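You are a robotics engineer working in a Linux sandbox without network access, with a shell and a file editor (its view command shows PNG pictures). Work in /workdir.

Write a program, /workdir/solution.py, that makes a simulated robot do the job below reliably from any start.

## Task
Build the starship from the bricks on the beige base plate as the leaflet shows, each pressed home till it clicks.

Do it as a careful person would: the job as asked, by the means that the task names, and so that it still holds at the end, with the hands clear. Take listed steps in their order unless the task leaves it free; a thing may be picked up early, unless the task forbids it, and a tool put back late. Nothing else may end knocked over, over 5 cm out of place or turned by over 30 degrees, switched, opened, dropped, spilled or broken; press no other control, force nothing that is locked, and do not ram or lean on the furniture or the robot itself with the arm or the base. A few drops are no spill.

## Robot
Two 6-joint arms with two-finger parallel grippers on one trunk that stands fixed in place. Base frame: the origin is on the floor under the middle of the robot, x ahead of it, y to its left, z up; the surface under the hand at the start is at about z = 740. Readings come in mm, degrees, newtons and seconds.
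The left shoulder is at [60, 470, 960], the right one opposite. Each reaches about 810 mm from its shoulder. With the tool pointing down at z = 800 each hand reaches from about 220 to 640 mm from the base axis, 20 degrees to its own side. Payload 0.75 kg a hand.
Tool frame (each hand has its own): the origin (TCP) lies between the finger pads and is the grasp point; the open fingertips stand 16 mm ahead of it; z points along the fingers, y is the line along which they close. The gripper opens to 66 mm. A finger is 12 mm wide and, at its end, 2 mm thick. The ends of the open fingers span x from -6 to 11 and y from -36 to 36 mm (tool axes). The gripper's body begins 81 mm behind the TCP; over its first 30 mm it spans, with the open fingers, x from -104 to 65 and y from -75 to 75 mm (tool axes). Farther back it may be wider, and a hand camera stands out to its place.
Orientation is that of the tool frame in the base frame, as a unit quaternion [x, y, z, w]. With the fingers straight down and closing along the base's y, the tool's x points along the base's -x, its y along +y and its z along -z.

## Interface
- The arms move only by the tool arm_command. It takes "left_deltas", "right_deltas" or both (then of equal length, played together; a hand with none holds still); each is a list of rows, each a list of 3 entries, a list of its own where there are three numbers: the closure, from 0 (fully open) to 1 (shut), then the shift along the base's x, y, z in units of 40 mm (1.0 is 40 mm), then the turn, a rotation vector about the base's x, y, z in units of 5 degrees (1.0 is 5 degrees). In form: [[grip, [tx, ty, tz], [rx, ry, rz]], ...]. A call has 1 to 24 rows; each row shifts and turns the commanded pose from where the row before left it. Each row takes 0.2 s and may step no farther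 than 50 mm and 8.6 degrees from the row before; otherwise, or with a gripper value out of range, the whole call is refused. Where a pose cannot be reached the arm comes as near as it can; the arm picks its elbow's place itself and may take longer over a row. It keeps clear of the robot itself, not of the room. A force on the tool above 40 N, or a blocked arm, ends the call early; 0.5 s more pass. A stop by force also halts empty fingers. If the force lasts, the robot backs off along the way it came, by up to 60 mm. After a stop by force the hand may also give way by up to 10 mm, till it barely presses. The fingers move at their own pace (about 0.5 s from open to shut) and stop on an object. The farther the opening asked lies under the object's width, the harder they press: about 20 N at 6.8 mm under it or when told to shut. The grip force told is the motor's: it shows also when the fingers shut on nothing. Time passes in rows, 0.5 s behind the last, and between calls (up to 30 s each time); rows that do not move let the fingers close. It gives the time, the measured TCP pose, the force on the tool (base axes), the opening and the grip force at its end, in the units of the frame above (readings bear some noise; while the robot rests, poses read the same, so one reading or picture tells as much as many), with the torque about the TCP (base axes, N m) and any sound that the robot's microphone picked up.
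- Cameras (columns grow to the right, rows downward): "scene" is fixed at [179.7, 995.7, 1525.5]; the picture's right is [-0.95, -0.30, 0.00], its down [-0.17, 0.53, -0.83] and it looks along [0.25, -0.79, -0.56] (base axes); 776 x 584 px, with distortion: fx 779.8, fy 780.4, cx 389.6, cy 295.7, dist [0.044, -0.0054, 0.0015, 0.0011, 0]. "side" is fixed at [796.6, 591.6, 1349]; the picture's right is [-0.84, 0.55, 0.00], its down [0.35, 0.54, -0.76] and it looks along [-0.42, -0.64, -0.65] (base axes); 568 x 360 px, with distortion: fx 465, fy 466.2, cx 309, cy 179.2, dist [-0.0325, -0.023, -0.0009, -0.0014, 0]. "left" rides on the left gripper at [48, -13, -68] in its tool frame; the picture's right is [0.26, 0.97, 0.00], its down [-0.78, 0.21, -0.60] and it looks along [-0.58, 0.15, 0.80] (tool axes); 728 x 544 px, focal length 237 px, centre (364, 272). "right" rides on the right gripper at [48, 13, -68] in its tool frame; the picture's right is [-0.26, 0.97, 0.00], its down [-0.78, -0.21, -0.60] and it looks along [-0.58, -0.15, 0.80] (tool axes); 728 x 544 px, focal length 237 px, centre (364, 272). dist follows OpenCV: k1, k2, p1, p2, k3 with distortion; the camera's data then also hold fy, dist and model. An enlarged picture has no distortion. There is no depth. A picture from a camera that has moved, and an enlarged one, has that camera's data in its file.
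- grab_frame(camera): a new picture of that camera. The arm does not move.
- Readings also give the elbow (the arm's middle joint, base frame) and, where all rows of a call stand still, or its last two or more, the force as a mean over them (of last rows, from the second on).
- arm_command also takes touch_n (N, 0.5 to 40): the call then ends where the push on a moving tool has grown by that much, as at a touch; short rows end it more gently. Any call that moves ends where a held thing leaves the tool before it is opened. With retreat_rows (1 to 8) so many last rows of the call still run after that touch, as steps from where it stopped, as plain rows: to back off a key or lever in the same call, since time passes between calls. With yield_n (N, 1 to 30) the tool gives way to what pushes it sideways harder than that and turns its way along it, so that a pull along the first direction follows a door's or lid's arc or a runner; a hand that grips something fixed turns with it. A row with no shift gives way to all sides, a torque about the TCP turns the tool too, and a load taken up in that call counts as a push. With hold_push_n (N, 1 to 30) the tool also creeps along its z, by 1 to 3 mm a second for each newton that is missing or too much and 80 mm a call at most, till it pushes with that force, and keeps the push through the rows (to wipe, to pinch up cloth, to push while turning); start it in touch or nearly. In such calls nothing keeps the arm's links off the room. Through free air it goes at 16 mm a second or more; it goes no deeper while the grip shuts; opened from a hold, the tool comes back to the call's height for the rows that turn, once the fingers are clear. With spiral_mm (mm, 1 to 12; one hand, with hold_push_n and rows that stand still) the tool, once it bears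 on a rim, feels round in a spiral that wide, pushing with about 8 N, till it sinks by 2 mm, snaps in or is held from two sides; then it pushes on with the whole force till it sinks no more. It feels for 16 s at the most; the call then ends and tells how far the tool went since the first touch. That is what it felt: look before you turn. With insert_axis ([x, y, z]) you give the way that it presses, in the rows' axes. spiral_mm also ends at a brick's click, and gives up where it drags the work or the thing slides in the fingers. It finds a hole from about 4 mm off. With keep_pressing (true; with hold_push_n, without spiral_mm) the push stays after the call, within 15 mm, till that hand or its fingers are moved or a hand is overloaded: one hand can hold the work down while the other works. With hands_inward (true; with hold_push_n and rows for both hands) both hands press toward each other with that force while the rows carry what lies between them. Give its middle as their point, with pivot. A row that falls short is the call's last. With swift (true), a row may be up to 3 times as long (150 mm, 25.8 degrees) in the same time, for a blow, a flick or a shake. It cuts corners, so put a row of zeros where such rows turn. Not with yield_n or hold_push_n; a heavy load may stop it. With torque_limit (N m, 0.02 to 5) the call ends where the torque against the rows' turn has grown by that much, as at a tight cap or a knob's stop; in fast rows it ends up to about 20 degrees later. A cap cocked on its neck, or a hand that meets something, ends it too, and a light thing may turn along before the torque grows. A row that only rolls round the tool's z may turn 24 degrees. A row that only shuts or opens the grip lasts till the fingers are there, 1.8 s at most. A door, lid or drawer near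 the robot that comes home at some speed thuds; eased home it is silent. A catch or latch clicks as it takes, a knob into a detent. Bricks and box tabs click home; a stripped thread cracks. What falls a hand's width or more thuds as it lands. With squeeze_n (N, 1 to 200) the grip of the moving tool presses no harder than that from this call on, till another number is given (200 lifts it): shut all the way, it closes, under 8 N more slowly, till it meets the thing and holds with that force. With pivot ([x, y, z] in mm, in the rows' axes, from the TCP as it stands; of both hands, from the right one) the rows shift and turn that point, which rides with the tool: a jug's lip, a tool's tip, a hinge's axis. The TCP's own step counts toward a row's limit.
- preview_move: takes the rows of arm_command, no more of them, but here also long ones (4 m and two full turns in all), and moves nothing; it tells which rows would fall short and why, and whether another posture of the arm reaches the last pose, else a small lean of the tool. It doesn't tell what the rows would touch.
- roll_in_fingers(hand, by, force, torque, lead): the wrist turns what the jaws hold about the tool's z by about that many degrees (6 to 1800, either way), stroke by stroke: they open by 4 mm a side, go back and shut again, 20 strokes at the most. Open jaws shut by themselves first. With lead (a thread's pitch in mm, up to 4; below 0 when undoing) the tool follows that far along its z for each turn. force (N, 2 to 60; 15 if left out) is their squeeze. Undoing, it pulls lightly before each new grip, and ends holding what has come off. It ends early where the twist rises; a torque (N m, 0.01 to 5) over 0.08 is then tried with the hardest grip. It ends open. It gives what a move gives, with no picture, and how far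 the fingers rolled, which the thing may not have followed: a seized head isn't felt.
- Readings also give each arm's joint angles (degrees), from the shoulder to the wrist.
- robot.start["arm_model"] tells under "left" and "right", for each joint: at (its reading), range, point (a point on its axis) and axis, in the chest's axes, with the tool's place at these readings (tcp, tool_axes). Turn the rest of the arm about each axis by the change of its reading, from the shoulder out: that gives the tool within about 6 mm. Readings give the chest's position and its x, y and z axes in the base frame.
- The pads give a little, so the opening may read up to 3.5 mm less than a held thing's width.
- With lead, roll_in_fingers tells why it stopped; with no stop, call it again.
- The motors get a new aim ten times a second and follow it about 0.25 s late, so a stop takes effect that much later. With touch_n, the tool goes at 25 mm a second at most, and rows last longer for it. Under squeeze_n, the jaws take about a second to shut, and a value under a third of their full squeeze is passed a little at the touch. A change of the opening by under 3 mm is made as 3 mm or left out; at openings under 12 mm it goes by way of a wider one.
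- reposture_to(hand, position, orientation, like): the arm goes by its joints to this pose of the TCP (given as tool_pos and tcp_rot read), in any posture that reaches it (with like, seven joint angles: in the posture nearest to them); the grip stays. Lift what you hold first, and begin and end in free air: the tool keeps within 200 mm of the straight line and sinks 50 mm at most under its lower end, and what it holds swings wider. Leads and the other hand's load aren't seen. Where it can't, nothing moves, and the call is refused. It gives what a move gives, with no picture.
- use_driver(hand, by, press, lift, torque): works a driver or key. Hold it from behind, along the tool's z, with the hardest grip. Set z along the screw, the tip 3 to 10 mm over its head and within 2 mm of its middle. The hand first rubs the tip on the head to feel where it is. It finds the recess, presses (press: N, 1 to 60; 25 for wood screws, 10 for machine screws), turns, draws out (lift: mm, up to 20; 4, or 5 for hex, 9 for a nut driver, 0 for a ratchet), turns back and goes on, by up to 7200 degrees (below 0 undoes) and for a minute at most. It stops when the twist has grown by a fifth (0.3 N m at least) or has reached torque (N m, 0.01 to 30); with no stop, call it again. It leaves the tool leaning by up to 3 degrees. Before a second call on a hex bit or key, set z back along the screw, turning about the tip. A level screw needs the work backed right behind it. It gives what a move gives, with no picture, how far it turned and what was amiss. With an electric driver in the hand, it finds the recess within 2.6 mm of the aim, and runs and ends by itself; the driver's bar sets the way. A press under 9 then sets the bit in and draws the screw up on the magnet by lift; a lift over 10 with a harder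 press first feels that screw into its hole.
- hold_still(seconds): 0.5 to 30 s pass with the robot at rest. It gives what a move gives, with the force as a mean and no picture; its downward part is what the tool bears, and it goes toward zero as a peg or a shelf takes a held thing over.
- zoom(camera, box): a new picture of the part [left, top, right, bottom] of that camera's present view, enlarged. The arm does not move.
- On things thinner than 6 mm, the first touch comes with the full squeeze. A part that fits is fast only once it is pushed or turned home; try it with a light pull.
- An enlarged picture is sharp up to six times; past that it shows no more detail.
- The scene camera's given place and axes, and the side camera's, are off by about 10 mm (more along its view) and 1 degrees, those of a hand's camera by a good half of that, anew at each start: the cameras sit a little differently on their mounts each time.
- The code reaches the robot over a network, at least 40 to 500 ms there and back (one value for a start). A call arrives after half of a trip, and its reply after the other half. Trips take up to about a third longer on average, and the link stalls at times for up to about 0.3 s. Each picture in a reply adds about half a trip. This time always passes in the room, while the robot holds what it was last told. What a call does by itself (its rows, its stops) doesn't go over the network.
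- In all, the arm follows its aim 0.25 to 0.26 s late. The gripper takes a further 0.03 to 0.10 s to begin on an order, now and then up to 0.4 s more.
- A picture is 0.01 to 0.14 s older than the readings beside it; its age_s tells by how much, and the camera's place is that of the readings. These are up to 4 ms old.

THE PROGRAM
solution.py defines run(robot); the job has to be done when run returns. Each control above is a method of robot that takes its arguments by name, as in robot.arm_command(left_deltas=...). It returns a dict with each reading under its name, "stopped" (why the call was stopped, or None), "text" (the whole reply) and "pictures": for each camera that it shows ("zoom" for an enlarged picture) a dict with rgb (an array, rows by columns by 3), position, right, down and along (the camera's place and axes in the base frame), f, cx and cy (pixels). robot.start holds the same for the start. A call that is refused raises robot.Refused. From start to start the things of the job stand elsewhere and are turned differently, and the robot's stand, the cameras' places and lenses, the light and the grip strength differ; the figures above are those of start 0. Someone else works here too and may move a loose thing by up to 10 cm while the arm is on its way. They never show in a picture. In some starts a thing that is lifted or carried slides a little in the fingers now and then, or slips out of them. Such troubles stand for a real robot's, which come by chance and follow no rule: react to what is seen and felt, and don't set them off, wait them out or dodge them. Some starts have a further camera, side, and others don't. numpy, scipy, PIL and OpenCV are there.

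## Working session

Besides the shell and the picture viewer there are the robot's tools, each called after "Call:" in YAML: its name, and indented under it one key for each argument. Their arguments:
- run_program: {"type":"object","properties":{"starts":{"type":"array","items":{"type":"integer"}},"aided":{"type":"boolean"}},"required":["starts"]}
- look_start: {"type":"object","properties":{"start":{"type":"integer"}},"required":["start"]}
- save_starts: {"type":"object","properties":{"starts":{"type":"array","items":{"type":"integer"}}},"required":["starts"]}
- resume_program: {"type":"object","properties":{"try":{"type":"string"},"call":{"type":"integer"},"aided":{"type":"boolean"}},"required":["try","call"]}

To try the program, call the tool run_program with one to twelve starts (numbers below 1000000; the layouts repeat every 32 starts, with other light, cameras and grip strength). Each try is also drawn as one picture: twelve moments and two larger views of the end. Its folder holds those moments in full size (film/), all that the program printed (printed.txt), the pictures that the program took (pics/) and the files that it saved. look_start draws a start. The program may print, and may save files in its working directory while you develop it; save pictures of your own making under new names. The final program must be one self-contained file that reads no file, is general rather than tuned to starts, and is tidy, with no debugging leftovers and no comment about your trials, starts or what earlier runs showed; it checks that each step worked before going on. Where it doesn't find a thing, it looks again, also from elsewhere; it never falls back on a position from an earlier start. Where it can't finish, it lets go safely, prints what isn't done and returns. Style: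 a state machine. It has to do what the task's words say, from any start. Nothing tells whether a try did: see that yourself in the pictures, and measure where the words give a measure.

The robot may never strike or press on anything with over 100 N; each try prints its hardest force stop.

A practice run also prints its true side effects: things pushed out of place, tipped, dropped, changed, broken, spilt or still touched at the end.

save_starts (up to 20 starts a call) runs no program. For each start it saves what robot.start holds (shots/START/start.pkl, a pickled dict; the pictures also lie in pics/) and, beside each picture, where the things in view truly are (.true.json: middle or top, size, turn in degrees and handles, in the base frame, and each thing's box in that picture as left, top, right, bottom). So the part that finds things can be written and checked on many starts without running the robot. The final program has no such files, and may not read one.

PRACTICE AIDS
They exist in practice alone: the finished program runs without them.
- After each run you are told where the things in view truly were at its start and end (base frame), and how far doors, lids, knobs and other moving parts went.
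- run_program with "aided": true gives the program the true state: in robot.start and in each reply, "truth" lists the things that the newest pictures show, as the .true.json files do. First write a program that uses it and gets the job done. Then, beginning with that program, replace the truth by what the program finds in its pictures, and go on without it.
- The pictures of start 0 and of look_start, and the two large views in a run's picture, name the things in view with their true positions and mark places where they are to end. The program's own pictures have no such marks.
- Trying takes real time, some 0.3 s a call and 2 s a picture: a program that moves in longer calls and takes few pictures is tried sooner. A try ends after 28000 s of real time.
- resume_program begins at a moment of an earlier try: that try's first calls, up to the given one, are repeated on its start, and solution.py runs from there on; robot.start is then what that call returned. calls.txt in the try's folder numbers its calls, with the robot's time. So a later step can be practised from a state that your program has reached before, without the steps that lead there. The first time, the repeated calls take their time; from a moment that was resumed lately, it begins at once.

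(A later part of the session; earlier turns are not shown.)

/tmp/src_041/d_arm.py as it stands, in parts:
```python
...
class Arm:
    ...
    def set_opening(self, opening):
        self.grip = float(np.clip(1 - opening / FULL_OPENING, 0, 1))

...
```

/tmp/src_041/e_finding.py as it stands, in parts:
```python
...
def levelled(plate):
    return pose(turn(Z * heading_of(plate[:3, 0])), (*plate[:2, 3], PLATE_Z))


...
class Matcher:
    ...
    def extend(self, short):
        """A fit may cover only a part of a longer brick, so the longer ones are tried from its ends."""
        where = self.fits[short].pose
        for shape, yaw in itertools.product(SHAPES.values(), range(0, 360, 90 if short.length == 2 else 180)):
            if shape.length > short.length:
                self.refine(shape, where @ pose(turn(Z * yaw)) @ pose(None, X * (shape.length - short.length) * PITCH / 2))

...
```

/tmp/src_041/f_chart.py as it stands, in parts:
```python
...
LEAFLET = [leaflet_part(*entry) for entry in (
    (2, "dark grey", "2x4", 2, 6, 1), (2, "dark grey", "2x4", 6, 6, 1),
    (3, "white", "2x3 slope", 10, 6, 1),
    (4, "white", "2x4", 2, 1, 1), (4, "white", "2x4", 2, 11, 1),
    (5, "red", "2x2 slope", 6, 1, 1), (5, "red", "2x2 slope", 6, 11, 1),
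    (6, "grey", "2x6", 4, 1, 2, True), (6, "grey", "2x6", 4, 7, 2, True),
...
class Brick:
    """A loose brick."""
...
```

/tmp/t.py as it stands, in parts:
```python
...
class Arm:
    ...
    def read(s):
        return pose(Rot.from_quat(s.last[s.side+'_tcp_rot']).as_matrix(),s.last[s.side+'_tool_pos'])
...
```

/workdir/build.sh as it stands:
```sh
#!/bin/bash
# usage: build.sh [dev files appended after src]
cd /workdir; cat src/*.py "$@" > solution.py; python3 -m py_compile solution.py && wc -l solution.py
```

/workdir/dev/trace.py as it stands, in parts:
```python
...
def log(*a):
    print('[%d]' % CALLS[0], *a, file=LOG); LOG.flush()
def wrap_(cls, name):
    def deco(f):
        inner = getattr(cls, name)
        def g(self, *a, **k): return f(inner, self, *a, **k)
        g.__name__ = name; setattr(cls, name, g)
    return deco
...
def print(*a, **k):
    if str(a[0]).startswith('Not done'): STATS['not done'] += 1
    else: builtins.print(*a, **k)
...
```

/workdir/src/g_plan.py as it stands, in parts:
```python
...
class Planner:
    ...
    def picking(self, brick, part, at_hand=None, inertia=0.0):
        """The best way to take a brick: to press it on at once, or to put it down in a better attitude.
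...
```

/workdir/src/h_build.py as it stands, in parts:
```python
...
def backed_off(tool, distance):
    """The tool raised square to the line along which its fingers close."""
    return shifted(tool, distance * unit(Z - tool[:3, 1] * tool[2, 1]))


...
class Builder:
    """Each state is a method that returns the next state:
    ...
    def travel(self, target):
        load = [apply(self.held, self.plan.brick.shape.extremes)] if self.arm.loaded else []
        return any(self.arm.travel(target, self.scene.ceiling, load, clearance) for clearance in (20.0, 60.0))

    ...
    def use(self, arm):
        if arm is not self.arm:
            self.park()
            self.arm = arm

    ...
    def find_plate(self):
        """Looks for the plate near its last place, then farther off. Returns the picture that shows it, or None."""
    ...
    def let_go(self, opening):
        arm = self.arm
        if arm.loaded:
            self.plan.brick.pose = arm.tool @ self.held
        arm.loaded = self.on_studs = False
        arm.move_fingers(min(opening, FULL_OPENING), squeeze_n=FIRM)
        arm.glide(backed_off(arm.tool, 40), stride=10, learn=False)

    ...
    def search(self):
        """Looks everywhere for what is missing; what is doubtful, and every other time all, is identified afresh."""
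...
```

```bash
cd /workdir; ls dev/exp*; cat dev/exp040.py 2>/dev/null || cat dev/exp40.py; cat dev/mkresume.py; tail -40 runs/040_start79/log.txt | cut -c1-170
```

```text
dev/exp1.py
dev/exp10.py
dev/exp11.py
dev/exp12.py
dev/exp13.py
dev/exp14.py
dev/exp15.py
dev/exp16.py
dev/exp17.py
dev/exp2.py
dev/exp3.py
dev/exp33.py
dev/exp34.py
dev/exp36.py
dev/exp37.py
dev/exp4.py
dev/exp40.py
dev/exp5.py
dev/exp6.py
dev/exp7.py
dev/exp8.py
dev/exp9.py

# pull test on a brick that was accepted without a click
def pull_test(self):
    arm, scene = self.arm, self.scene
    B[0] = self
    target = scene.plate @ self.cell @ inverse(self.held)
    arm.move_fingers(24.0)
    self.track(arm.look(apply(scene.plate, PLATE_CORNERS)), scene.plate)
    target = shifted(scene.plate @ self.cell @ inverse(self.held), Z * 1.5)
    arm.glide(backed_off(target, 13), stride=5)
    arm.glide(backed_off(target, 1), stride=5)
    arm.settle(target, TIPS, np.array([2.0, 2.0, 0.9, 3, 3, 5]), rounds=5)
    arm.move_fingers(0.0, squeeze_n=GENTLE); arm.move_fingers(0.0, squeeze_n=FIRM)
    print('opening', arm.opening, 'sounds before', dict(self.sounds))
    arm.loaded = True
    self.pry()
    print('after pry', dict(self.sounds))
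    r = self.lifts_plate()
    print('plate lifted', r, dict(self.sounds))
    if r:
        self.let_go(24)
        return self.finish
    self.sounds.clear(); self.tries.clear()
    self.measure_hold([self.held])
    global STOP_AFTER
    STOP_AFTER = len(scene.built) + 1
    return self.decide
Builder.pull_test = pull_test
@wrap_(Builder, 'accept')
def _(inner, self):
    print('again', dict(self.sounds)); return inner(self)
"""mkresume.py RUN_START CALL [first state]: writes dev/_resume.py"""
from env import *
exec(open('/workdir/dev/snap.py').read())
run_,call=sys.argv[1],int(sys.argv[2]); folder='/workdir/runs/'+run_; first=sys.argv[3] if len(sys.argv)>3 else None
if os.path.exists(folder+'/snaps.pkl'):
    snaps,big=pickle.load(open(folder+'/snaps.pkl','rb')); name,data=snaps[call]; big=pickle.loads(zlib.decompress(big))
else:
    class R: start=pickle.load(open('/workdir/shots/%s/start.pkl'%run_.split('start')[1],'rb'))
    b=Builder(R()); metas=[m for m in pickle.load(open(folder+'/pics.pkl','rb'))]; moves=pickle.load(open(folder+'/moves.pkl','rb'))
    m=[m for m in metas if m['n']<=call][-1]; after=next(k for k in metas if k['n']>call)['before']
    for a in b.arms:
        last=[k for k in metas if k['n']<=call and k['side']==a.side][-1]; mv=[k for k in moves if k['n']<=call and k['side']==a.side][-1]
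        a.offsets=[k for k in metas if k['side']==a.side][-1]['offsets']; a.mount=last['mount']; a.joints=last['joints']; a.aim=mv['aim']; a.slack.state=mv['slack']; a.opening=last['opening']; a.set_opening(a.opening)
        if a.side==m['side']: b.arm=a
    s=b.scene; s.board,s.rim,s.clutter,s.ground,s.board_corners=pickle.load(open(folder+'/scene.pkl','rb'))
    s.plate=after['plate']; s.built=[LEAFLET[k] for k in after['built']]; s.bricks=[Brick(c,SHAPES[n],p) for c,n,p in after['bricks']]; b.held,b.cell=after['held'],after['cell']; b.home=levelled(s.plate); b.corner=CORNERS[0]
    c,n,p=after['brick']; part=min((q for q in LEAFLET if q.shape.name==n),key=lambda q:np.linalg.norm(q.cell[:3,3]-b.cell[:3,3]))
    b.plan=Plan(b.arm,Brick(c,SHAPES[n],p),part,inverse(b.held),inverse(b.held),24,0,False)
    name,data,big=first,freeze(b),{n:getattr(s,n) for n in BIG}
open('/workdir/dev/_resume.py','w').write('\nRESUME_CALL, FIRST = %d, %r\nRESUME = %r\n'%(call,first,base64.b64encode(zlib.compress(pickle.dumps((name,data,big)))).decode()))
print(name,len(data),os.path.getsize('/workdir/dev/_resume.py'))
[475] resumed; joints off by [ 0. -0. -0. -0.  0.  0.] ['stopped', 'text', 'time', 'left_tool_pos', 'left_tcp_rot', 'left_force', 'left_ft_torque', 'left_grip_width', 'le
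[476]      text time: 689.7
[476]      text left_tool_pos: [295.6, 393.1, 976.7]
[476]      text left_tcp_rot: [0.0, 0.999, -0.037, -0.007]
[476]      text left_force: [0.3, -0.5, -0.3]
[476]      text left_mean force: [-0.05, 0.07, -0.26]
[476]      text left_ft_torque: [0.0, -0.02, -0.01]
[476]      text left_grip_width: 66.0
[476]      text left_grip_force: 0.1
[476]      text left_joint angles: [14.7, -18.9, 0.0, 125.8, 4.4, 72.8, 13.4]
[476]      text left_elbow: [21.0, 480.0, 1263.1]
[476]      text right_tool_pos: [457.9, -82.8, 817.4]
[476]      text right_tcp_rot: [-0.673, 0.739, 0.025, -0.005]
[476]      text right_force: [0.7, 0.8, 0.2]
[476]      text right_mean force: [1.08, 1.06, 0.65]
[476]      text right_ft_torque: [-0.02, 0.03, -0.02]
[476]      text right_grip_width: 24.4
[476]      text right_grip_force: 0.1
[476]      text right_joint angles: [43.2, 50.6, 0.0, 56.3, 3.0, 73.6, -42.4]
[476]      text right_elbow: [257.2, -285.0, 1104.2]
[476]      text right joints allow a turn about the tool's z of: [210.0, -130.0]
[476]      text chest position: [-0.1, 0.1, 959.9]
[476]      text chest axes: [[1.0, 0.0, 0.0], [0.0, 1.0, 0.0], [0.0, 0.0, 1.0]]
[476]      text stops so far: 3, the hardest at 44 N
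[477]      text 1.96 times; it has an f, cx and cy of its own
[479]    settle True 0 [ 0.3 -0.2  0.7  0.1 -0.2 -0.2]
[480]    DRAG 15.3 8.0 [-8.1 -4.5  0.4 -0.1  0.2 -1.9]
[481]    PRY
[482]    push 8 F [1.8, 1.0, 3.8]
[483]      HEARD pop
[483]      text heard: pop
[484]    push 0 F [10.6, 8.8, 1.9]
[484]    pried F [10.6, 8.8, 1.9] w 14.6
[487]    TUG True pl 0.79 0.85 [-4.2  2.5 13.1 -0.8] z 0.2
[489] FINISH t=708 
[490]      resync
[492]      resync
[493] built 5 t=715 real=1464 grasp=0 missed=0 set_down=0 dropped=0 lost=0 search=0 regrip=0 land=0 hook=0 level=0 press=0 lift_off=0 tug=1 tamp=0 stop=0
```

```bash
cd /workdir; cat > /tmp/w/pc.py <<'EOF'
import glob,re
for d in sorted(glob.glob('runs/03[569]_start*')+glob.glob('runs/04[12]_start*')):
    L=open(d+'/log.txt').read().split('\n'); k=0; ev=[]; cur=None
    for l in L:
        m=re.search(r'GRASP t=\d+ (.*?) for (\w+)',l)
        if m: cur=m.group(1); ev=[]
        if 'tamping' in l: ev.append('T'+re.search(r'at \[ *(\S+)',l).group(1))
        if 'HEARD' in l: ev.append(l.split('HEARD ')[1].replace(', ','+').upper())
        if 'wiggle' in l: ev.append('w')
        if ' push ' in l and ' push 0' not in l: ev.append('p'+l.split('push ')[1].split()[0])
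        if 'DRAG' in l: ev.append('DRAG')
        if 'ACCEPT' in l:
            k+=1
            s=' '.join(ev)
            if cur=='grey 2x6' and d[5:8] in ('041','042') or 'POP' in s: print(d[5:],k,cur,':',s[:110])
EOF
python3 /tmp/w/pc.py
```

```text
035_start75 15 red 2x4 : w w p15 p21 p2 T0. p24 POP+CLICK w T-9.4 p33 w p46 T9.4 p33 w p46 T0. p33 w p46 T20. p24 w T24.7 p24 w T0. p24
035_start85 14 black round : POP+POP p15 p21 p2 T0. CLICK p24 T0. p33 w p46 T16. p24 w T-2.8 p24 w T34.8 p24 w T-0. p24 w T40. p24 w T40. p
035_start85 16 blue 2x2 slope : p15 POP+CLICK p21 p2 DRAG T-2.7 p24 CLICK w
035_start90 8 grey 2x6 : p15 p2 T-0. p24 POP w CLICK p33 T-18.8 p33 w p46 T18.8 p33 w p46 T-0. p33 w p46 T16. p24 w T16. p24 w T-24. p2
036_start104 15 red 2x4 : w w p15 p21 p2 DRAG T0. p24 POP w p33 CLICK+CLICK w
036_start112 11 black 2x2 : p15 CLICK p21 p2 POP T0. CLICK p24
036_start125 14 black round : p15 CLICK p21 POP p2 T0. CLICK p24
036_start125 18 red 2x2 slope : CLICK p15 POP p2 T-2.7 CLICK p24
039_start133 7 red 2x2 slope : CLICK p15 POP p2 T-2.7 CLICK p24
039_start141 14 black round : p15 POP+CLICK p2 T-0. p24 w p33 w T-0. p33 w p46 T-16. p24 w T2.8 p24 w T-34.8 p24 w T-0. p24 w T-40. p24 w T-
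039_start158 15 red 2x4 : POP CLICK p15 p2 T0. p24 CLICK w
039_start159 15 red 2x4 : POP p15 p21 p2 T0. p24 CLICK w T-9.4 p33 w p46 T9.4 p33 w p46 T0. p33 w p46 T20. p24 w T24.7 p24 w T-0. p24 w 
039_start177 15 red 2x4 : p15 p21 p2 T0. p24 POP+CLICK w T-9.4 p33 w p46 T9.4 p33 w p46 T0. p33 w p46 T20. p24 w T24.7 p24 w T-0. p24 w 
041_start192 8 grey 2x6 : p15 p21 p2 T0. p24 CLICK w
041_start192 9 grey 2x6 : p15 p21 p2 T-0. p24 POP w CLICK p33 T-18.8 p33 w p46 T18.8 p33 w p46 T-0. p33 w p46 T16. p24 w T16. p24 w T-24
041_start192 12 white 2x2 slope : p15 CLICK p21 POP p2 T-2.7 CLICK p24
041_start193 8 grey 2x6 : p15 p21 p2 T-0. CLICK p24
041_start193 9 grey 2x6 : p15 p21 p2 T0. CLICK p24
041_start195 8 grey 2x6 : p15 p2 T-0. p24 CLICK w
041_start195 9 grey 2x6 : p15 p2 T0. CLICK p24
041_start195 17 red 2x2 slope : POP+CLICK p15 CLICK+CLICK p21 p2
041_start195 19 white 2x3 slope : POP+CLICK+POP+CLICK p15 POP p21 p2 CLICK DRAG POP T0. p24 CLICK w T-4.7 p33 T4.7 p33 w p46 T0. p33 w p46 T13.4
041_start196 8 grey 2x6 : p15 p2 T-0. CLICK p24
041_start196 9 grey 2x6 : p15 p21 p2 T0. p24 CLICK w
041_start200 8 grey 2x6 : p15 p21 p2 T-0. p24 CLICK w
041_start200 9 grey 2x6 : p15 p2 T-0. p24 CLICK w
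041_start200 13 black round : POP p15 CLICK p21 p2 T0. p24 w p33 w T0. p33 w p46 T16. p24 w T16. p24 w T16. p24 w T29.3 p24 w T0. CLICK p24
041_start201 8 grey 2x6 : p15 p2 T-0. p24 CLICK w
041_start201 9 grey 2x6 : p15 p2 T-0. p24 w CLICK p33
041_start202 8 grey 2x6 : p15 p2 T0. p24 CLICK w
041_start202 9 grey 2x6 : p15 p2 T0. CLICK p24
041_start203 8 grey 2x6 : p15 p2 T0. p24 CLICK w
041_start203 9 grey 2x6 : p15 p21 p2 T-0. p24 CLICK w
041_start203 15 red 2x4 : p15 p21 p2 T0. p24 POP+CLICK w T-9.4 p33 w T9.4 p33 w p46 T0. p33 w p46 T20. p24 w T24.7 p24 w T0. p24 w T0. p
041_start204 8 grey 2x6 : p15 p21 p2 T0. p24 CLICK w
041_start204 9 grey 2x6 : p15 p21 p2 T0. p24 CLICK w
041_start207 8 grey 2x6 : p15 p2 T0. p24 CLICK w
041_start207 9 grey 2x6 : p15 p21 p2 T0. CLICK p24
041_start210 8 grey 2x6 : p15 p2 T-0. p24 CLICK w
041_start210 9 grey 2x6 : p15 p21 p2 T0. p24 CLICK w
041_start212 8 grey 2x6 : p15 p2 T0. CLICK p24
041_start212 9 grey 2x6 : p15 p2 T-0. p24 CLICK w
042_start213 8 grey 2x6 : p15 p21 p2 T0. p24 CLICK w
042_start213 9 grey 2x6 : p15 p21 p2 T0. p24 CLICK w
042_start214 8 grey 2x6 : p15 p21 p2 T0. p24 CLICK w
042_start214 9 grey 2x6 : p15 p21 p2 T0. CLICK p24
042_start215 8 grey 2x6 : p15 p21 p2 T-0. p24 CLICK w
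042_start215 9 grey 2x6 : p15 p2 T-0. p24 POP w CLICK p33 T-18.8 p33 w p46 T18.8 p33 w p46 T-0. p33 w p46 T-16. p24 w T-16. p24 w T24. p
042_start216 8 grey 2x6 : p15 p2 T0. p24 CLICK w
042_start216 9 grey 2x6 : p15 p21 p2 T0. p24 w CLICK p33
042_start217 8 grey 2x6 : p15 CLICK p21 p2
042_start217 9 grey 2x6 : w w p15 p21 p2 T0. p24 CLICK w
042_start217 16 blue 2x2 slope : p15 CLICK p21 POP p2 T-2.7 CLICK p24
042_start218 8 grey 2x6 : p15 p21 p2 T-0. p24 POP+CLICK w T-18.8 p33 w p46 T18.8 p33 w p46 T-0. p33 w p46 T16. p24 w T16. p24 w T-24. p2
042_start218 9 grey 2x6 : p15 p21 p2 T-0. p24 CLICK w
042_start219 8 grey 2x6 : p15 p21 p2 T0. p24 w CLICK p33
042_start219 9 grey 2x6 : p15 p21 p2 T0. CLICK p24
042_start219 10 white 2x3 : p15 p21 p2 T0. p24 CLICK+POP w T-4.7 CLICK p33
042_start220 8 grey 2x6 : p15 p21 p2 T0. p24 CLICK w
042_start220 9 grey 2x6 : p15 p2 T0. CLICK p24
042_start221 8 grey 2x6 : p15 p21 p2 T0. p24 CLICK w
042_start221 9 grey 2x6 : p15 p2 T0. CLICK p24
042_start222 8 grey 2x6 : p15 p2 T0. CLICK p24
042_start222 9 grey 2x6 : p15 p2 T0. p24 CLICK w
042_start223 8 grey 2x6 : p15 p2 T0. p24 CLICK w
042_start223 9 grey 2x6 : p15 p21 p2 T0. p24 CLICK w
042_start224 8 grey 2x6 : p15 p21 p2 T0. p24 CLICK w
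042_start224 9 grey 2x6 : w w p15 p2 T-0. p24 POP w CLICK p33 T-18.8 p33 w p46 T18.8 p33 w p46 T-0. p33 w p46 T16. p24 w T16. p24 w T-24
```

```bash
cd /workdir; cat > dev/exp43.py <<'EOF'

# pull test on a bridging brick that went home with "pop, click", and on the bricks beneath it
TODO = []
def pull_test(self):
    part = self.plan.part; self.scene.built.append(part); side = np.sign(part.cell[1, 3])
    TODO[:] = [part, next(p for p in LEAFLET if p.step == 4 and np.sign(p.cell[1, 3]) == side)]
    TODO.extend([p for p in self.scene.built if p.step == 6 and p is not part] + [LEAFLET[0]])
    self.sounds.clear(); self.tries.clear()
    return self.choose
def choose(self):
    B[0] = self; scene = self.scene; TAG[0] = 'choose'
    if not TODO or self.tries['pull'] >= 4: return self.finish
    self.tries['pull'] += 1
    part = TODO[0]
    if part not in scene.built: scene.built.append(part)
    self.find_plate()
    scene.built.remove(part)
    brick = Brick(part.colour, part.shape, levelled(scene.plate) @ part.cell); scene.bricks.append(brick)
    self.plan = plan = self.planner.picking(brick, None, self.arm, 3)
    log('PULL', part, 'cost %.1f' % plan.cost)
    self.correction = (scene.plate @ part.cell - brick.pose)[:3, 3]
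    self.use(plan.arm); self.arm.set_opening(44.0); self.travel(backed_off(brick.pose @ plan.askew, 32))
    return self.grasp
def missed(self):
    print('  stays on:', TODO[0], dict(self.sounds)); self.sounds.clear()
    self.let_go(24)
    if self.plan.brick in self.scene.bricks: self.scene.bricks.remove(self.plan.brick)
    return self.choose
@wrap_(Builder, 'set_down')
def _(inner, self):
    print('came off:', TODO.pop(0), dict(self.sounds)); self.sounds.clear(); self.tries['pull'] = 0
    inner(self); return self.choose
Builder.pull_test, Builder.choose, Builder.missed = pull_test, choose, missed
EOF
cd dev; python3 mkresume.py 042_start215 579 pull_test; cd ..; ./build.sh dev/snap.py dev/trace.py dev/_resume.py dev/exp43.py
```

```text
tamp 12830 440591
2812 solution.py
```

Call:
resume_program:
  try: "042_start215"
  call: 579
  aided: true

```text
start 215: the program ran to its end; ended at 1013 s after 124 calls; force stops 0; side effects: none; picture: runs/043_start215/film.png
truly, at the start (base frame, mm): beige base plate middle [462.0, 60.0, 751.0], turned -88.0 degrees; dark grey two-by-four brick middle [527.0, -197.0, 755.0], turned 97.0 degrees; dark grey two-by-four brick middle [308.0, -54.0, 746.0], turned 136.0 degrees; white two-by-three sloped brick middle [521.0, 146.0, 755.0], turned -21.0 degrees; white two-by-four brick middle [578.0, -90.0, 755.0], turned 19.0 degrees; white two-by-four brick middle [365.0, -75.0, 755.0], turned -154.0 degrees; red two-by-two sloped brick middle [429.0, 224.0, 755.0], turned -92.0 degrees; red two-by-two sloped brick middle [438.0, 167.0, 755.0], turned 171.0 degrees; grey two-by-six brick middle [597.0, 89.0, 755.0], turned -85.0 degrees; grey two-by-six brick middle [483.0, 220.0, 755.0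], turned 87.0 degrees; black two-by-two brick middle [415.0, 276.0, 755.0], turned 103.0 degrees; white two-by-three brick middle [442.0, -311.0, 746.0], turned 84.0 degrees; white two-by-two sloped brick middle [291.0, 106.0, 746.0], turned -96.0 degrees; black round brick middle [549.0, 35.0, 755.0], turned 104.0 degrees; black round brick middle [480.0, 288.0, 755.0], turned 95.0 degrees; red two-by-four brick middle [492.0, 440.0, 746.0], turned -141.0 degrees
truly, at the end (base frame, mm): beige base plate middle [453.0, 74.0, 751.0], turned -88.0 degrees; dark grey two-by-four brick middle [453.0, 66.0, 758.0], turned 92.0 degrees; dark grey two-by-four brick middle [383.0, 160.0, 755.0], turned 150.0 degrees; white two-by-three sloped brick middle [454.0, 38.0, 758.0], turned -88.0 degrees; white two-by-four brick middle [541.0, 231.0, 755.0], turned -180.0 degrees; white two-by-four brick middle [412.0, 96.0, 758.0], turned -88.0 degrees; red two-by-two sloped brick middle [493.0, 76.0, 758.0], turned -88.0 degrees; red two-by-two sloped brick middle [438.0, 167.0, 755.0], turned 171.0 degrees; grey two-by-six brick middle [492.0, 195.0, 755.0], turned -45.0 degrees; grey two-by-six brick middle [430.0, 222.0, 755.0], turned 121.0 degrees; black two-by-two brick middle [415.0, 276.0, 755.0], turned 103.0 degrees; white two-by-three brick middle [442.0, -311.0, 746.0], turned 84.0 degrees; white two-by-two sloped brick middle [291.0, 106.0, 746.0], turned -96.0 degrees; black round brick middle [549.0, 35.0, 755.0], turned 104.0 degrees; black round brick middle [480.0, 288.0, 755.0], turned 95.0 degrees; red two-by-four brick middle [492.0, 440.0, 746.0], turned -141.0 degrees
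came off: the grey 2x6 of step 6 {'click': 0, 'pop': 1}
  stays on: the white 2x4 of step 4 {'click': 0, 'pop': 1}
came off: the white 2x4 of step 4 {'click': 0, 'pop': 0}
came off: the grey 2x6 of step 6 {'click': 0, 'pop': 1}
came off: the dark grey 2x4 of step 2 {'click': 0, 'pop': 1}
built 5 t=1012 real=1528 grasp=5 missed=0 set_down=4 dropped=0 lost=0 search=0 regrip=0 land=0 hook=0 level=0 press=0 lift_off=0 tug=1 tamp=0 stop=0
```

```bash
cd /workdir; cat src/c_picture.py
```

```text
# ---------------------------------------------------------------------------
# Pictures, and fitting shapes to their edges
# ---------------------------------------------------------------------------


def sample(image, spots):
    """Values of the image at an array (..., 2) of pixel places; zero outside."""
    flat = np.float32(spots).reshape(-1, 2)
    rows = np.pad(flat, ((0, -len(flat) % 512 + 512), (0, 0))).reshape(-1, 512, 2)
    values = cv2.remap(image, rows, None, cv2.INTER_LINEAR, borderMode=cv2.BORDER_CONSTANT)
    return values.reshape(-1, *image.shape[2:])[:len(flat)].reshape(*spots.shape[:-1], *image.shape[2:])


def brightened(rgb):
    """The image with its dark tones spread out."""
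    return np.float32(255 * (np.arange(256) / 255) ** 0.7)[rgb]


class Picture:
    """An image with its pinhole camera; 'free' marks the pixels that show the scene."""

    def __init__(self, rgb, focal, centre, camera, free=None):
        self.rgb, self.focal, self.centre, self.camera = rgb, focal, np.array(centre, float), camera
        self.size = np.array(rgb.shape[1::-1])
        self.free = np.ones(rgb.shape[:2], np.uint8) if free is None else free
        self.gradients = []

    @property
    def eye(self):
        return self.camera[:3, 3]

    def unmasked(self):
        return self.masked(None)

    def masked(self, free):
        other = Picture(self.rgb, self.focal, self.centre, self.camera, free)
        other.gradients = self.gradients
        return other

    def without(self, bodies, margin):
        """The picture with convex bodies (their corners) masked out, and so many degrees around them."""
        return self.masked(self.free & ~self.covered(bodies, self.focal * np.radians(margin)))

    def covered(self, bodies, margin=0):
        """The pixels that convex bodies (their corners) cover, with a margin in pixels that may be negative."""
        mask = np.zeros_like(self.free)
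        for corners in bodies:
            outline = cv2.convexHull(np.int32(self.project(corners).clip(-9999, 9999)))
            cv2.fillConvexPoly(mask, outline, 1)
            cv2.polylines(mask, [outline], True, int(margin >= 0), int(2 * abs(margin)) + 1)
        return mask > 0

    def matrix(self):
        return np.array([[self.focal, 0, self.centre[0]], [0, self.focal, self.centre[1]], [0, 0, 1]])

    def project(self, points):
        local = apply(inverse(self.camera), points)
        return local[..., :2] / np.maximum(local[..., 2:], 1e-3) * self.focal + self.centre

    def ray(self, pixel):
        flat = (np.asarray(pixel, float) - self.centre) / self.focal
        return np.concatenate([flat, np.ones_like(flat[..., :1])], -1) @ self.camera[:3, :3].T

    def on_level(self, pixel, height):
        ray = self.ray(pixel)
        return self.eye + ray * (height - self.eye[2]) / ray[..., 2:]

    def shows(self, points):
        return sample(self.free, self.project(points)) > 0

    def scale_at(self, point):
        """Pixels per mm at a point."""
        return self.focal / max(apply(inverse(self.camera), point)[2], 1.0)

    def redrawn(self, camera, focal, centre, size, scale):
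        """The view from the same eye with other axes and another lens; scale is new pixels per old pixel."""
        new = Picture(np.zeros((size[1], size[0], 3), np.float32), focal, centre, camera)
        warp = new.matrix() @ camera[:3, :3].T @ self.camera[:3, :3] @ np.linalg.inv(self.matrix())
        source = np.float32(self.rgb)
        if scale < 0.9:
            source = cv2.GaussianBlur(source, (0, 0), 0.45 / scale)
        new.rgb = cv2.warpPerspective(source, warp, size, flags=cv2.INTER_CUBIC, borderMode=cv2.BORDER_REPLICATE)
        new.free = cv2.warpPerspective(self.free, warp, size, flags=cv2.INTER_NEAREST)
        return new

    def aimed(self, point, radius, scale):
        """A cut-out that looks straight at a point, so many mm around it, at so many pixels per mm."""
        rotation = turn_onto(self.camera[:3, 2], unit(point - self.eye)) @ self.camera[:3, :3]
        half = int(radius * scale)
        return self.redrawn(pose(rotation, self.eye), scale * np.linalg.norm(point - self.eye), (half, half),
                            (2 * half + 1, 2 * half + 1), scale / self.scale_at(point))

    def overhead(self, where, radius, scale):
        """A cut-out that looks straight down on the x-y plane of a pose, with y running up."""
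        eye, half = apply(inverse(where), self.eye), int(radius * scale)
        return self.redrawn(where @ pose(np.diag([1.0, -1, -1]), eye), scale * eye[2], half + scale * eye[:2] * (1, -1),
                            (2 * half + 1, 2 * half + 1), scale / self.scale_at(where[:3, 3]))

    def slopes(self):
        """The colour gradients along columns and rows, in units of the picture's grain."""
        if not self.gradients:
            smooth = cv2.GaussianBlur(np.float32(self.rgb), (0, 0), 1.0)
            slopes = [cv2.Sobel(smooth, cv2.CV_32F, *order, scale=1 / 8) for order in ((1, 0), (0, 1))]
            slopes = [g - cv2.GaussianBlur(np.clip(g, -1.5, 1.5), (0, 0), 4) for g in slopes]
            size = np.sqrt((slopes[0] ** 2 + slopes[1] ** 2).sum(2))[self.free > 0]
            grain = max(np.percentile(size, 35), 0.25) if size.size else 1.0
            self.gradients += [g / grain for g in slopes]
        return self.gradients

    def edge_strength(self, spots, normals):
        """How sharply the colour changes along the normals, and not across them. spots: (n, steps, 3, 2)."""
        gx, gy = (sample(g, spots).mean(2) for g in self.slopes())
        nx, ny = normals[:, 0, None, None], normals[:, 1, None, None]
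        along, across = ((gx * nx + gy * ny) ** 2).sum(2), ((gy * nx - gx * ny) ** 2).sum(2)
        return np.sqrt(np.maximum(along - 2 * across, 0))


def belief(strength):
    """From 0 (grain) to 1 (surely an edge)."""
    return strength ** 2 / (strength ** 2 + 9)


def visible_edges(picture, parts, where, blockers=(), details=True):
    """Edge points of a group of (solid, pose in the group) that the picture shows, in the group's frame."""
    eye = apply(inverse(where), picture.eye)
    others = [(s, inverse(p), 0.0) for s, p in parts] + [(s, inverse(p) @ where, m) for s, p, m in blockers]
    found = []
    for index, (solid, local) in enumerate(parts):
        points, tangents, weights, detail = solid.edges(apply(inverse(local), eye))
        points, tangents = apply(local, points), tangents @ local[:3, :3].T
        keep = picture.shows(apply(where, points)) & (details | ~detail)
        for k, (other, into, margin) in enumerate(others):
            if k != index and keep.any():
                keep[keep] = ~other.hides(apply(into, eye), apply(into, points[keep]), margin)
        found.append((points[keep], tangents[keep], weights[keep], detail[keep], np.full(keep.sum(), index)))
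    return [np.concatenate(column) for column in zip(*found)]


def part_in_view(picture, shape, where, blockers):
    """How much of the edges that face the camera is neither hidden nor outside the picture."""
    facing = shape.edges(apply(inverse(where), picture.eye))[2]
    return visible_edges(picture, [(shape, np.eye(4))], where, blockers)[2].sum() / facing.sum()


def search_edges(picture, points, tangents, reach):
    """For each point: its pixel, the edge's normal, and the offset and belief of the best edge within reach."""
    pixels = picture.project(points)
    along = unit(picture.project(points + 0.1 * tangents) - pixels)
    normals = np.c_[-along[:, 1], along[:, 0]]
    steps = np.arange(-np.ceil(reach) - 1, np.ceil(reach) + 2)
    spots = (pixels[:, None, None] + steps[None, :, None, None] * normals[:, None, None]
             + np.array([-1.5, 0, 1.5])[None, None, :, None] * along[:, None, None])
    strength = picture.edge_strength(spots, normals)
    before, here, after = strength[:, :-2], strength[:, 1:-1], strength[:, 2:]
    offsets = steps[1:-1] + (0.5 * (after - before) / np.maximum(2 * here - before - after, 1e-6)).clip(-0.5, 0.5)
    beliefs = belief(here) * (here >= before) * (here >= after)
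    best = (beliefs * here ** 0.15 * np.exp(-(offsets / reach) ** 2)).argmax(1)
    rows = np.arange(len(points))
    return pixels, normals, offsets[rows, best], beliefs[rows, best]


def pixel_rates(picture, points, normals):
    """How far each point moves along its normal in the picture per mm of shift along the outer axes."""
    local = apply(inverse(picture.camera), points)
    rates = np.c_[normals, -(normals * local[:, :2]).sum(1) / local[:, 2]] * picture.focal / local[:, 2:]
    return rates @ picture.camera[:3, :3].T


@dataclass
class Fit:
    pose: np.ndarray
    score: float = -1e9     # mm of edge found, less a toll for what is missing
    share: float = 0.0      # part of all edges that is found
    outline: float = 0.0    # the same for the bodies' own edges, without studs
    weakest: float = 0.0    # the same for those of the outline's edges that run in the worst direction

    @property
    def sure(self):
        return self.share > 0.7 and self.weakest > 0.56


def rate_pose(picture, parts, where, blockers=(), slack=0.25):
    """How well the edges of the parts, at this pose, lie on edges in the picture."""
    points, tangents, weights, detail, _ = visible_edges(picture, parts, where, blockers)
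    if len(points) < 8:
        return Fit(where)
    reach = max(1.2, slack * picture.scale_at(where[:3, 3]))
    _, normals, offsets, beliefs = search_edges(picture, apply(where, points), tangents @ where[:3, :3].T, 1.5 * reach)
    found = beliefs * np.exp(-0.5 * (offsets / reach) ** 2)

    def share(counted):
        return (weights * counted) @ found / max(weights @ counted, 1e-6)

    weakest = min(share(~detail * (normals @ (np.cos(a), np.sin(a))) ** 6) for a in np.arange(8) * np.pi / 8)
    return Fit(where, weights @ (found - 0.5), share(np.ones(len(found))), share(~detail), weakest)


def fit_pose(picture, parts, where, spread, reaches, blockers=(), prior=None, details=True):
    """Moves a group of solids till its edges lie on the picture's.

    spread: how far (mm, degrees; six numbers or a stiffness matrix) the pose may be from the prior.
    reaches: how far, in mm, edges are looked for in each round.
    """
    prior = where if prior is None else prior
    stiffness = np.diag(1 / np.square(spread)) if np.ndim(spread) == 1 else spread
    scale = picture.scale_at(where[:3, 3])
    for index, reach in enumerate(reaches):
        if index == 0 or len(parts) == 1:
            local, tangents, weights, _, _ = visible_edges(picture, parts, where, blockers, details)
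        if len(local) < 8:
            return Fit(where)
        reach, points = max(1.5, reach * scale), apply(where, local)
        _, normals, offsets, beliefs = search_edges(picture, points, tangents @ where[:3, :3].T, reach)
        rates = pixel_rates(picture, points, normals)
        jacobian = np.c_[rates, np.radians(np.cross(points - where[:3, 3], rates))]
        step, drift = np.zeros(6), difference(where, prior)
        for tolerance in reach * np.array([0.7, 0.4, 0.25, 0.2]):
            misfit = (offsets - jacobian @ step) / max(tolerance, 0.5)
            trust = weights * beliefs ** 2 / (1 + misfit ** 2) ** 2 / max(1.0, 0.4 * reach) ** 2
            step = np.linalg.solve(jacobian.T * trust @ jacobian + stiffness,
                                   jacobian.T @ (trust * offsets) - stiffness @ drift)
        where = nudged(where, step)
    return rate_pose(picture, parts, where, blockers)


class EdgeMaps:
    """A picture's edges, sorted by direction and widened, for trying many poses at once."""
    DIRECTIONS = 12

    def __init__(self, picture, widen, reach, toll=0.4):
        self.picture, self.reach = picture, reach
        gx, gy = picture.slopes()
        xx, xy, yy = (gx * gx).sum(2), (gx * gy).sum(2), (gy * gy).sum(2)
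        maps = []
        for a in np.arange(self.DIRECTIONS) * np.pi / self.DIRECTIONS:
            along = xx * np.cos(a) ** 2 + 2 * xy * np.cos(a) * np.sin(a) + yy * np.sin(a) ** 2
            found = belief(np.sqrt(np.maximum(along - 5 * (xx + yy - along), 0))).astype(np.float32)
            if widen > 1:
                found = cv2.dilate(found, np.ones((widen, widen), np.uint8))
            found = (cv2.GaussianBlur(found, (0, 0), 0.7) - toll) * picture.free
            maps.append(np.pad(found, reach))
        self.windows = np.lib.stride_tricks.sliding_window_view(np.array(maps), (2 * reach + 1,) * 2, axis=(1, 2))

    def scores(self, points, tangents, weights):
        """The score of these edge points for each shift of up to 'reach' pixels."""
        pixels = self.picture.project(points)
        along = self.picture.project(points + 0.1 * tangents) - pixels
        direction = np.round(np.arctan2(along[:, 0], -along[:, 1]) / np.pi * self.DIRECTIONS).astype(int)
        pixels = np.round(pixels).astype(int)
        inside = ((pixels >= 0) & (pixels < self.picture.size)).all(1)
        windows = self.windows[direction[inside] % self.DIRECTIONS, pixels[inside, 1], pixels[inside, 0]]
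        return np.tensordot(np.float32(weights[inside]), windows, 1)

    def best_shift(self, points, tangents, weights):
        scores = self.scores(points, tangents, weights)
        row, column = np.unravel_index(scores.argmax(), scores.shape)
        return scores[row, column], np.array([column, row]) - self.reach
```

```bash
cd /workdir; cat src/e_finding.py; grep -n "rows=\|push(" src/*.py
```

```text
# ---------------------------------------------------------------------------
# Finding the plate and the bricks
# ---------------------------------------------------------------------------

TABLE_Z, BOARD_Z = 740.0, 749.0
PLATE_Z = BOARD_Z + PLATE_THICKNESS
PLATE_CORNERS = box_corners((-62, -62, 0), (62, 62, 10))


def levelled(plate):
    return pose(turn(Z * heading_of(plate[:3, 0])), (*plate[:2, 3], PLATE_Z))


def from_above(picture, low, high, height, scale):
    """A map of the part of a level plane between two corners; columns run along x and rows along y."""
    size = tuple(int(n) for n in np.subtract(high, low) * scale)
    eye = np.r_[low, height - 1000.0]
    flat = Picture(np.zeros((size[1], size[0], 3), np.float32), 1000.0 * scale, (0, 0), pose(None, eye))
    grid = flat.on_level(np.dstack(np.meshgrid(np.arange(size[0]), np.arange(size[1]))), height)
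    pixels = np.float32(picture.project(grid))
    flat.rgb = cv2.remap(np.float32(picture.rgb), pixels, None, cv2.INTER_LINEAR, borderMode=cv2.BORDER_REPLICATE)
    flat.free = cv2.remap(picture.free, pixels, None, cv2.INTER_NEAREST)
    return flat


def disc(diameter):
    return cv2.getStructuringElement(cv2.MORPH_ELLIPSE, (int(diameter) | 1,) * 2)


def is_green(rgb):
    return (rgb[..., 1] > 1.12 * rgb[..., 0] + 3) & (rgb[..., 1] > rgb[..., 2])


def spot_plate(picture):
    """The plate's rough pose, as the large bright patch on the green board; None if there is none."""
    flat = from_above(picture, (200, -500), (800, 500), PLATE_Z, 1.0)
    smooth = cv2.GaussianBlur(flat.rgb, (0, 0), 1.5)
    red, green, blue = cv2.split(smooth)
    board = cv2.morphologyEx(flat.free & is_green(smooth), cv2.MORPH_OPEN, disc(9))
    if not board.any():
        return None
    within = cv2.fillConvexPoly(np.zeros_like(board), cv2.convexHull(cv2.findNonZero(board)), 1)
    patch = within & flat.free & np.uint8((red > 0.9 * green) & (red > 1.1 * blue) & (red > 90))
    patch = cv2.morphologyEx(cv2.morphologyEx(patch, cv2.MORPH_CLOSE, disc(5)), cv2.MORPH_OPEN, disc(35))
    outlines = cv2.findContours(patch, cv2.RETR_EXTERNAL, cv2.CHAIN_APPROX_NONE)[0]
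    for outline in sorted(outlines, key=lambda o: abs(cv2.contourArea(o) - 4 * PLATE_HALF ** 2))[:1]:
        middle, sides, angle = cv2.minAreaRect(outline)
        if 80 < min(sides) and max(sides) < 150:
            return pose(turn(Z * angle), flat.on_level(middle, PLATE_Z))
    return None


def swung(view, where, shift):
    """The pose swung about the eye, so that it moves by so many pixels in the view."""
    rotation = turn_onto(view.ray(view.centre), view.ray(view.centre + shift))
    return pose(rotation, view.eye - rotation @ view.eye) @ where


def track_plate(picture, parts, guess, swing=7.5):
    """Finds the plate by the grid of its studs, after it has slid by less than half a stud."""
    scale = 2.5
    view = picture.overhead(guess, 68, scale)
    maps = EdgeMaps(view, 1, int(PITCH / 2 * scale) + 1, toll=0.15)
    points, tangents, weights, detail, owner = visible_edges(view.unmasked(), parts, guess)
    points, tangents, weights = (column[detail & (owner == 0)] for column in (points, tangents, weights))
    grids = []
    for yaw in np.arange(-swing, swing + 0.1, 1.5):
        turned = guess @ pose(turn(Z * yaw))
        score, shift = maps.best_shift(apply(turned, points), tangents @ turned[:3, :3].T, weights)
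        grids.append((score, guess @ pose(turn(Z * yaw), (shift[0] / scale, -shift[1] / scale, 0))))
    grids.sort(key=lambda grid: -grid[0])
    best = Fit(guess)
    for _, where in grids[:3]:
        fit = fit_pose(picture, parts, where, [2] * 3 + [1.5] * 3, [1.0, 0.8, 0.8, 0.6, 0.4])
        best = max(best, fit, key=lambda fit: fit.share)
        if best.share > 0.75:
            break
    return best


def count_studs(picture, parts, fit, guess, doubt=0.03):
    """Moves a fit by whole studs to where the plate's edges, and the guess, agree best with it."""
    fits = {(0, 0): fit}

    def worth(move):
        if move not in fits:
            fits[move] = rate_pose(picture, parts, fit.pose @ pose(None, (PITCH * move[0], PITCH * move[1], 0)))
        return fits[move].score - doubt * np.square(difference(fits[move].pose, guess)[:2]).sum()

    move = (0, 0)
    for _ in range(5):
        move = max([(move[0] + a, move[1] + b) for a, b in ((0, 0), (1, 0), (-1, 0), (0, 1), (0, -1))], key=worth)
    return fit_pose(picture, parts, fits[move].pose, [2] * 3 + [1.5] * 3, [0.6, 0.4])


def search_plate(picture, parts, guess, reach):
    """Finds the plate by its outline, within so many mm and about a third as many degrees of a guess."""
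    scale = min(1.6, 70 / reach)
    view = picture.aimed(guess[:3, 3], 85 + reach, scale)
    maps, found = EdgeMaps(view, 3, int(reach * scale)), []
    for yaw, lift in itertools.product(np.arange(-int(reach / 8), int(reach / 8) + 1) * 2.5, (-0.3, 0, 0.3)):
        where = nudged(guess, np.r_[lift * reach * unit(view.eye - guess[:3, 3]), 0, 0, yaw])
        points, tangents, weights, _, _ = visible_edges(view.unmasked(), parts, where, details=False)
        score, shift = maps.best_shift(apply(where, points), tangents @ where[:3, :3].T, weights)
        found.append((score, swung(view, where, shift)))
    best, loose = Fit(guess), [20] * 3 + [4] * 3
    for _, where in sorted(found, key=lambda entry: -entry[0])[:3]:
        where = fit_pose(picture, parts, where, loose, [4, 2.5, 1.5], details=False).pose
        fit = fit_pose(picture, parts, where, loose, [2.5, 1.5, 1.0, 0.6, 0.4])
        if fit.share < 0.7:
            fit = max(fit, track_plate(picture, parts, where, 3.0), key=lambda f: f.score)
        best = max(best, count_studs(picture, parts, fit, where), key=lambda f: f.score)
        if best.share > 0.6 and best.outline > 0.7:
            break
    return best


def resting_downs(shape):
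    """The directions, in a brick's frame, that point down when it rests on a level surface; upright first."""
    if shape.form == "slope":
        return [-Z, Y, -Y, -X, unit((HEIGHT - LIP + STUD_HEIGHT, 0, (shape.length - 1) * PITCH + 1.5))]
    return [-Z, Z, Y] + [X] * (shape.length > 2)


def near_downs(shape, down):
    """The way of resting that is nearest to a direction in the brick's frame, and the next one if it is near too."""
    downs = {"slope": resting_downs(shape), "round": [Z, -Z, unit(down * (1, 1, 0))], "box": [X, Y, Z, -X, -Y, -Z]}
    first, second = sorted(downs[shape.form], key=lambda d: -d @ down)[:2]
    return [first, second] if second @ down > 0.5 else [first]


def roll_out(shape, downs):
    """What points down, in its own frame, once a brick that is let go with these pointing down has come to rest."""
    spokes = shape.extremes - shape.mass_centre
    for _ in range(45):
        lowest = spokes[(downs @ spokes.T).argmax(-1)]
        downs = unit(downs - 0.05 * unit(lowest - downs * dot(lowest, downs)[..., None]))
    return downs


def at_rest(shape, rotation):
    """The rotation in which a brick comes to rest that is let go like this just above a level surface."""
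    return turn_onto(rotation @ near_downs(shape, roll_out(shape, -rotation[2]))[0], -Z) @ rotation


def rotations_of(shape, downs, leans=(np.eye(3),), step=10):
    for down, lean in itertools.product(downs, leans):
        full = 360 // shape.symmetry if abs(down[2]) > 0.999 else 360
        for yaw in range(0, full, step):
            yield lean @ turn(Z * yaw) @ turn_onto(down, -Z)


class Matcher:
    """Tries shapes in many attitudes on the part of a picture around a spot."""
    LEANS = [turn(turn(Z * direction) @ X * angle) for angle, step in ((17, 45), (33, 30)) for direction in range(0, 360, step)]

    def __init__(self, picture, spot, reach, others):
        """others: the bricks, as (shape, pose), that are known already."""
        scale = min(2.2, picture.scale_at(spot), 36 / reach)
        self.others = [(s, where, 0.0) for s, where in others if np.linalg.norm(where[:3, 3] - spot) < 50 + reach]
        beside = [apply(where, s.corners) for s, where, _ in self.others
                  if np.linalg.norm(where[:2, 3] - spot[:2]) > s.high[0] + 2]
        self.spot, self.view = spot, picture.aimed(spot, 30 + reach, scale).without(beside, 0.0)
        self.maps = EdgeMaps(self.view, 2, int(reach * scale))
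        self.fine = picture.aimed(spot, 32 + reach, min(7.0, picture.scale_at(spot)))
        self.waiting, self.fits = {}, {}

    def offer(self, shape, rotations):
        for rotation in rotations:
            where = pose(rotation, self.spot)
            points, tangents, weights, _ = shape.edges(apply(inverse(where), self.view.eye))
            score, shift = self.maps.best_shift(apply(where, points), tangents @ rotation.T, weights)
            self.waiting.setdefault(shape, []).append((score, swung(self.view, where, shift)))

    def refine(self, shape, where, reaches=(1.8, 1.2, 0.8, 0.5, 0.4)):
        fit = fit_pose(self.fine, [(shape, np.eye(4))], where, [6] * 3 + [8] * 3, reaches, self.others)
        if any(other.contains(apply(inverse(at), fit.pose[:3, 3]), 1.0) or shape.contains(apply(inverse(fit.pose), at[:3, 3]), 1.0)
               for other, at, _ in self.others):
            fit = Fit(where)
        self.fits[shape] = max(self.fits.get(shape, fit), fit, key=lambda f: f.score)
        return fit

    def take_offers(self, shape, count):
        offers = sorted(self.waiting[shape], key=lambda offer: -offer[0])
        self.waiting[shape] = offers[count:]
        for _, where in offers[:count]:
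            self.refine(shape, where)

    def leader(self):
        return max(self.fits, key=lambda shape: self.fits[shape].score)

    def extend(self, short):
        """A fit may cover only a part of a longer brick, so the longer ones are tried from its ends."""
        where = self.fits[short].pose
        for shape, yaw in itertools.product(SHAPES.values(), range(0, 360, 90 if short.length == 2 else 180)):
            if shape.length > short.length:
                self.refine(shape, where @ pose(turn(Z * yaw)) @ pose(None, X * (shape.length - short.length) * PITCH / 2))

    def search(self, leaning):
        """Tries all bricks lying flat; if need be then the given ones harder, leaning, and leaning any way up."""
        for shapes, downs, leans, keep in ((SHAPES.values(), slice(None), [np.eye(3)], 4), (leaning, slice(0), [], 14),
                                           (leaning, slice(1), self.LEANS, 8), (leaning, slice(1, None), self.LEANS, 12)):
            for shape in shapes:
                self.offer(shape, rotations_of(shape, resting_downs(shape)[downs], leans, 10 if keep < 12 else 15))
                self.take_offers(shape, keep)
            shape = self.leader()
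            self.take_offers(shape, 4 if self.fits[shape].sure else 16)
            self.refine(shape, self.fits[shape].pose, (1.2, 0.8, 0.8, 0.5, 0.4))
            if self.fits[shape].share > 0.5:
                self.extend(shape)
            shape = self.leader()
            fit = self.fits[shape]
            if fit.sure or fit.share < 0.3 or not leaning:
                break
        return shape, fit


def calibrate_joints(arms, views, plate):
    """Sets the arms' joint offsets so that all views (arm, joints, plate as seen) agree on one level plate.

    Returns the plate's pose and each view's misfit in mm.
    """
    def plate_of(values):
        return pose(turn(Z * values[-1]), (*values[-3:-1], PLATE_Z))

    def misfits(values):
        rows = []
        for arm, joints, seen in views:
            offsets = values[6 * arms.index(arm):][:6]
            rows.append(difference(arm.chain.tool(joints + offsets) @ arm.mount @ seen, plate_of(values)))
        return np.array(rows) * [1, 1, 1, 3, 3, 3]

    start = np.r_[np.ravel([arm.offsets for arm in arms]), plate[:2, 3], heading_of(plate[:3, 0])]
    values = least_squares(lambda v: np.r_[misfits(v).ravel(), v[:-3] / 2.5], start, loss="soft_l1", f_scale=2.0).x
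    for k, arm in enumerate(arms):
        arm.offsets = values[6 * k:6 * k + 6]
    return plate_of(values), np.linalg.norm(misfits(values), axis=1)
src/d_arm.py:307:    def push(self, force, point, rows=1, pause=2):
src/h_build.py:203:        arm.push(8, edge, pause=0)
src/h_build.py:205:        arm.push(0, edge)
src/h_build.py:242:            if not arm.push(force, point) or self.sounds["click"] > clicks:
src/h_build.py:246:        arm.push(0, point, pause=0)
src/h_build.py:586:            if self.clicked or not arm.push(force, point) or self.clicked or not self.watch():
src/h_build.py:589:                arm.push(2, point)
src/h_build.py:593:        arm.push(2, point)
```

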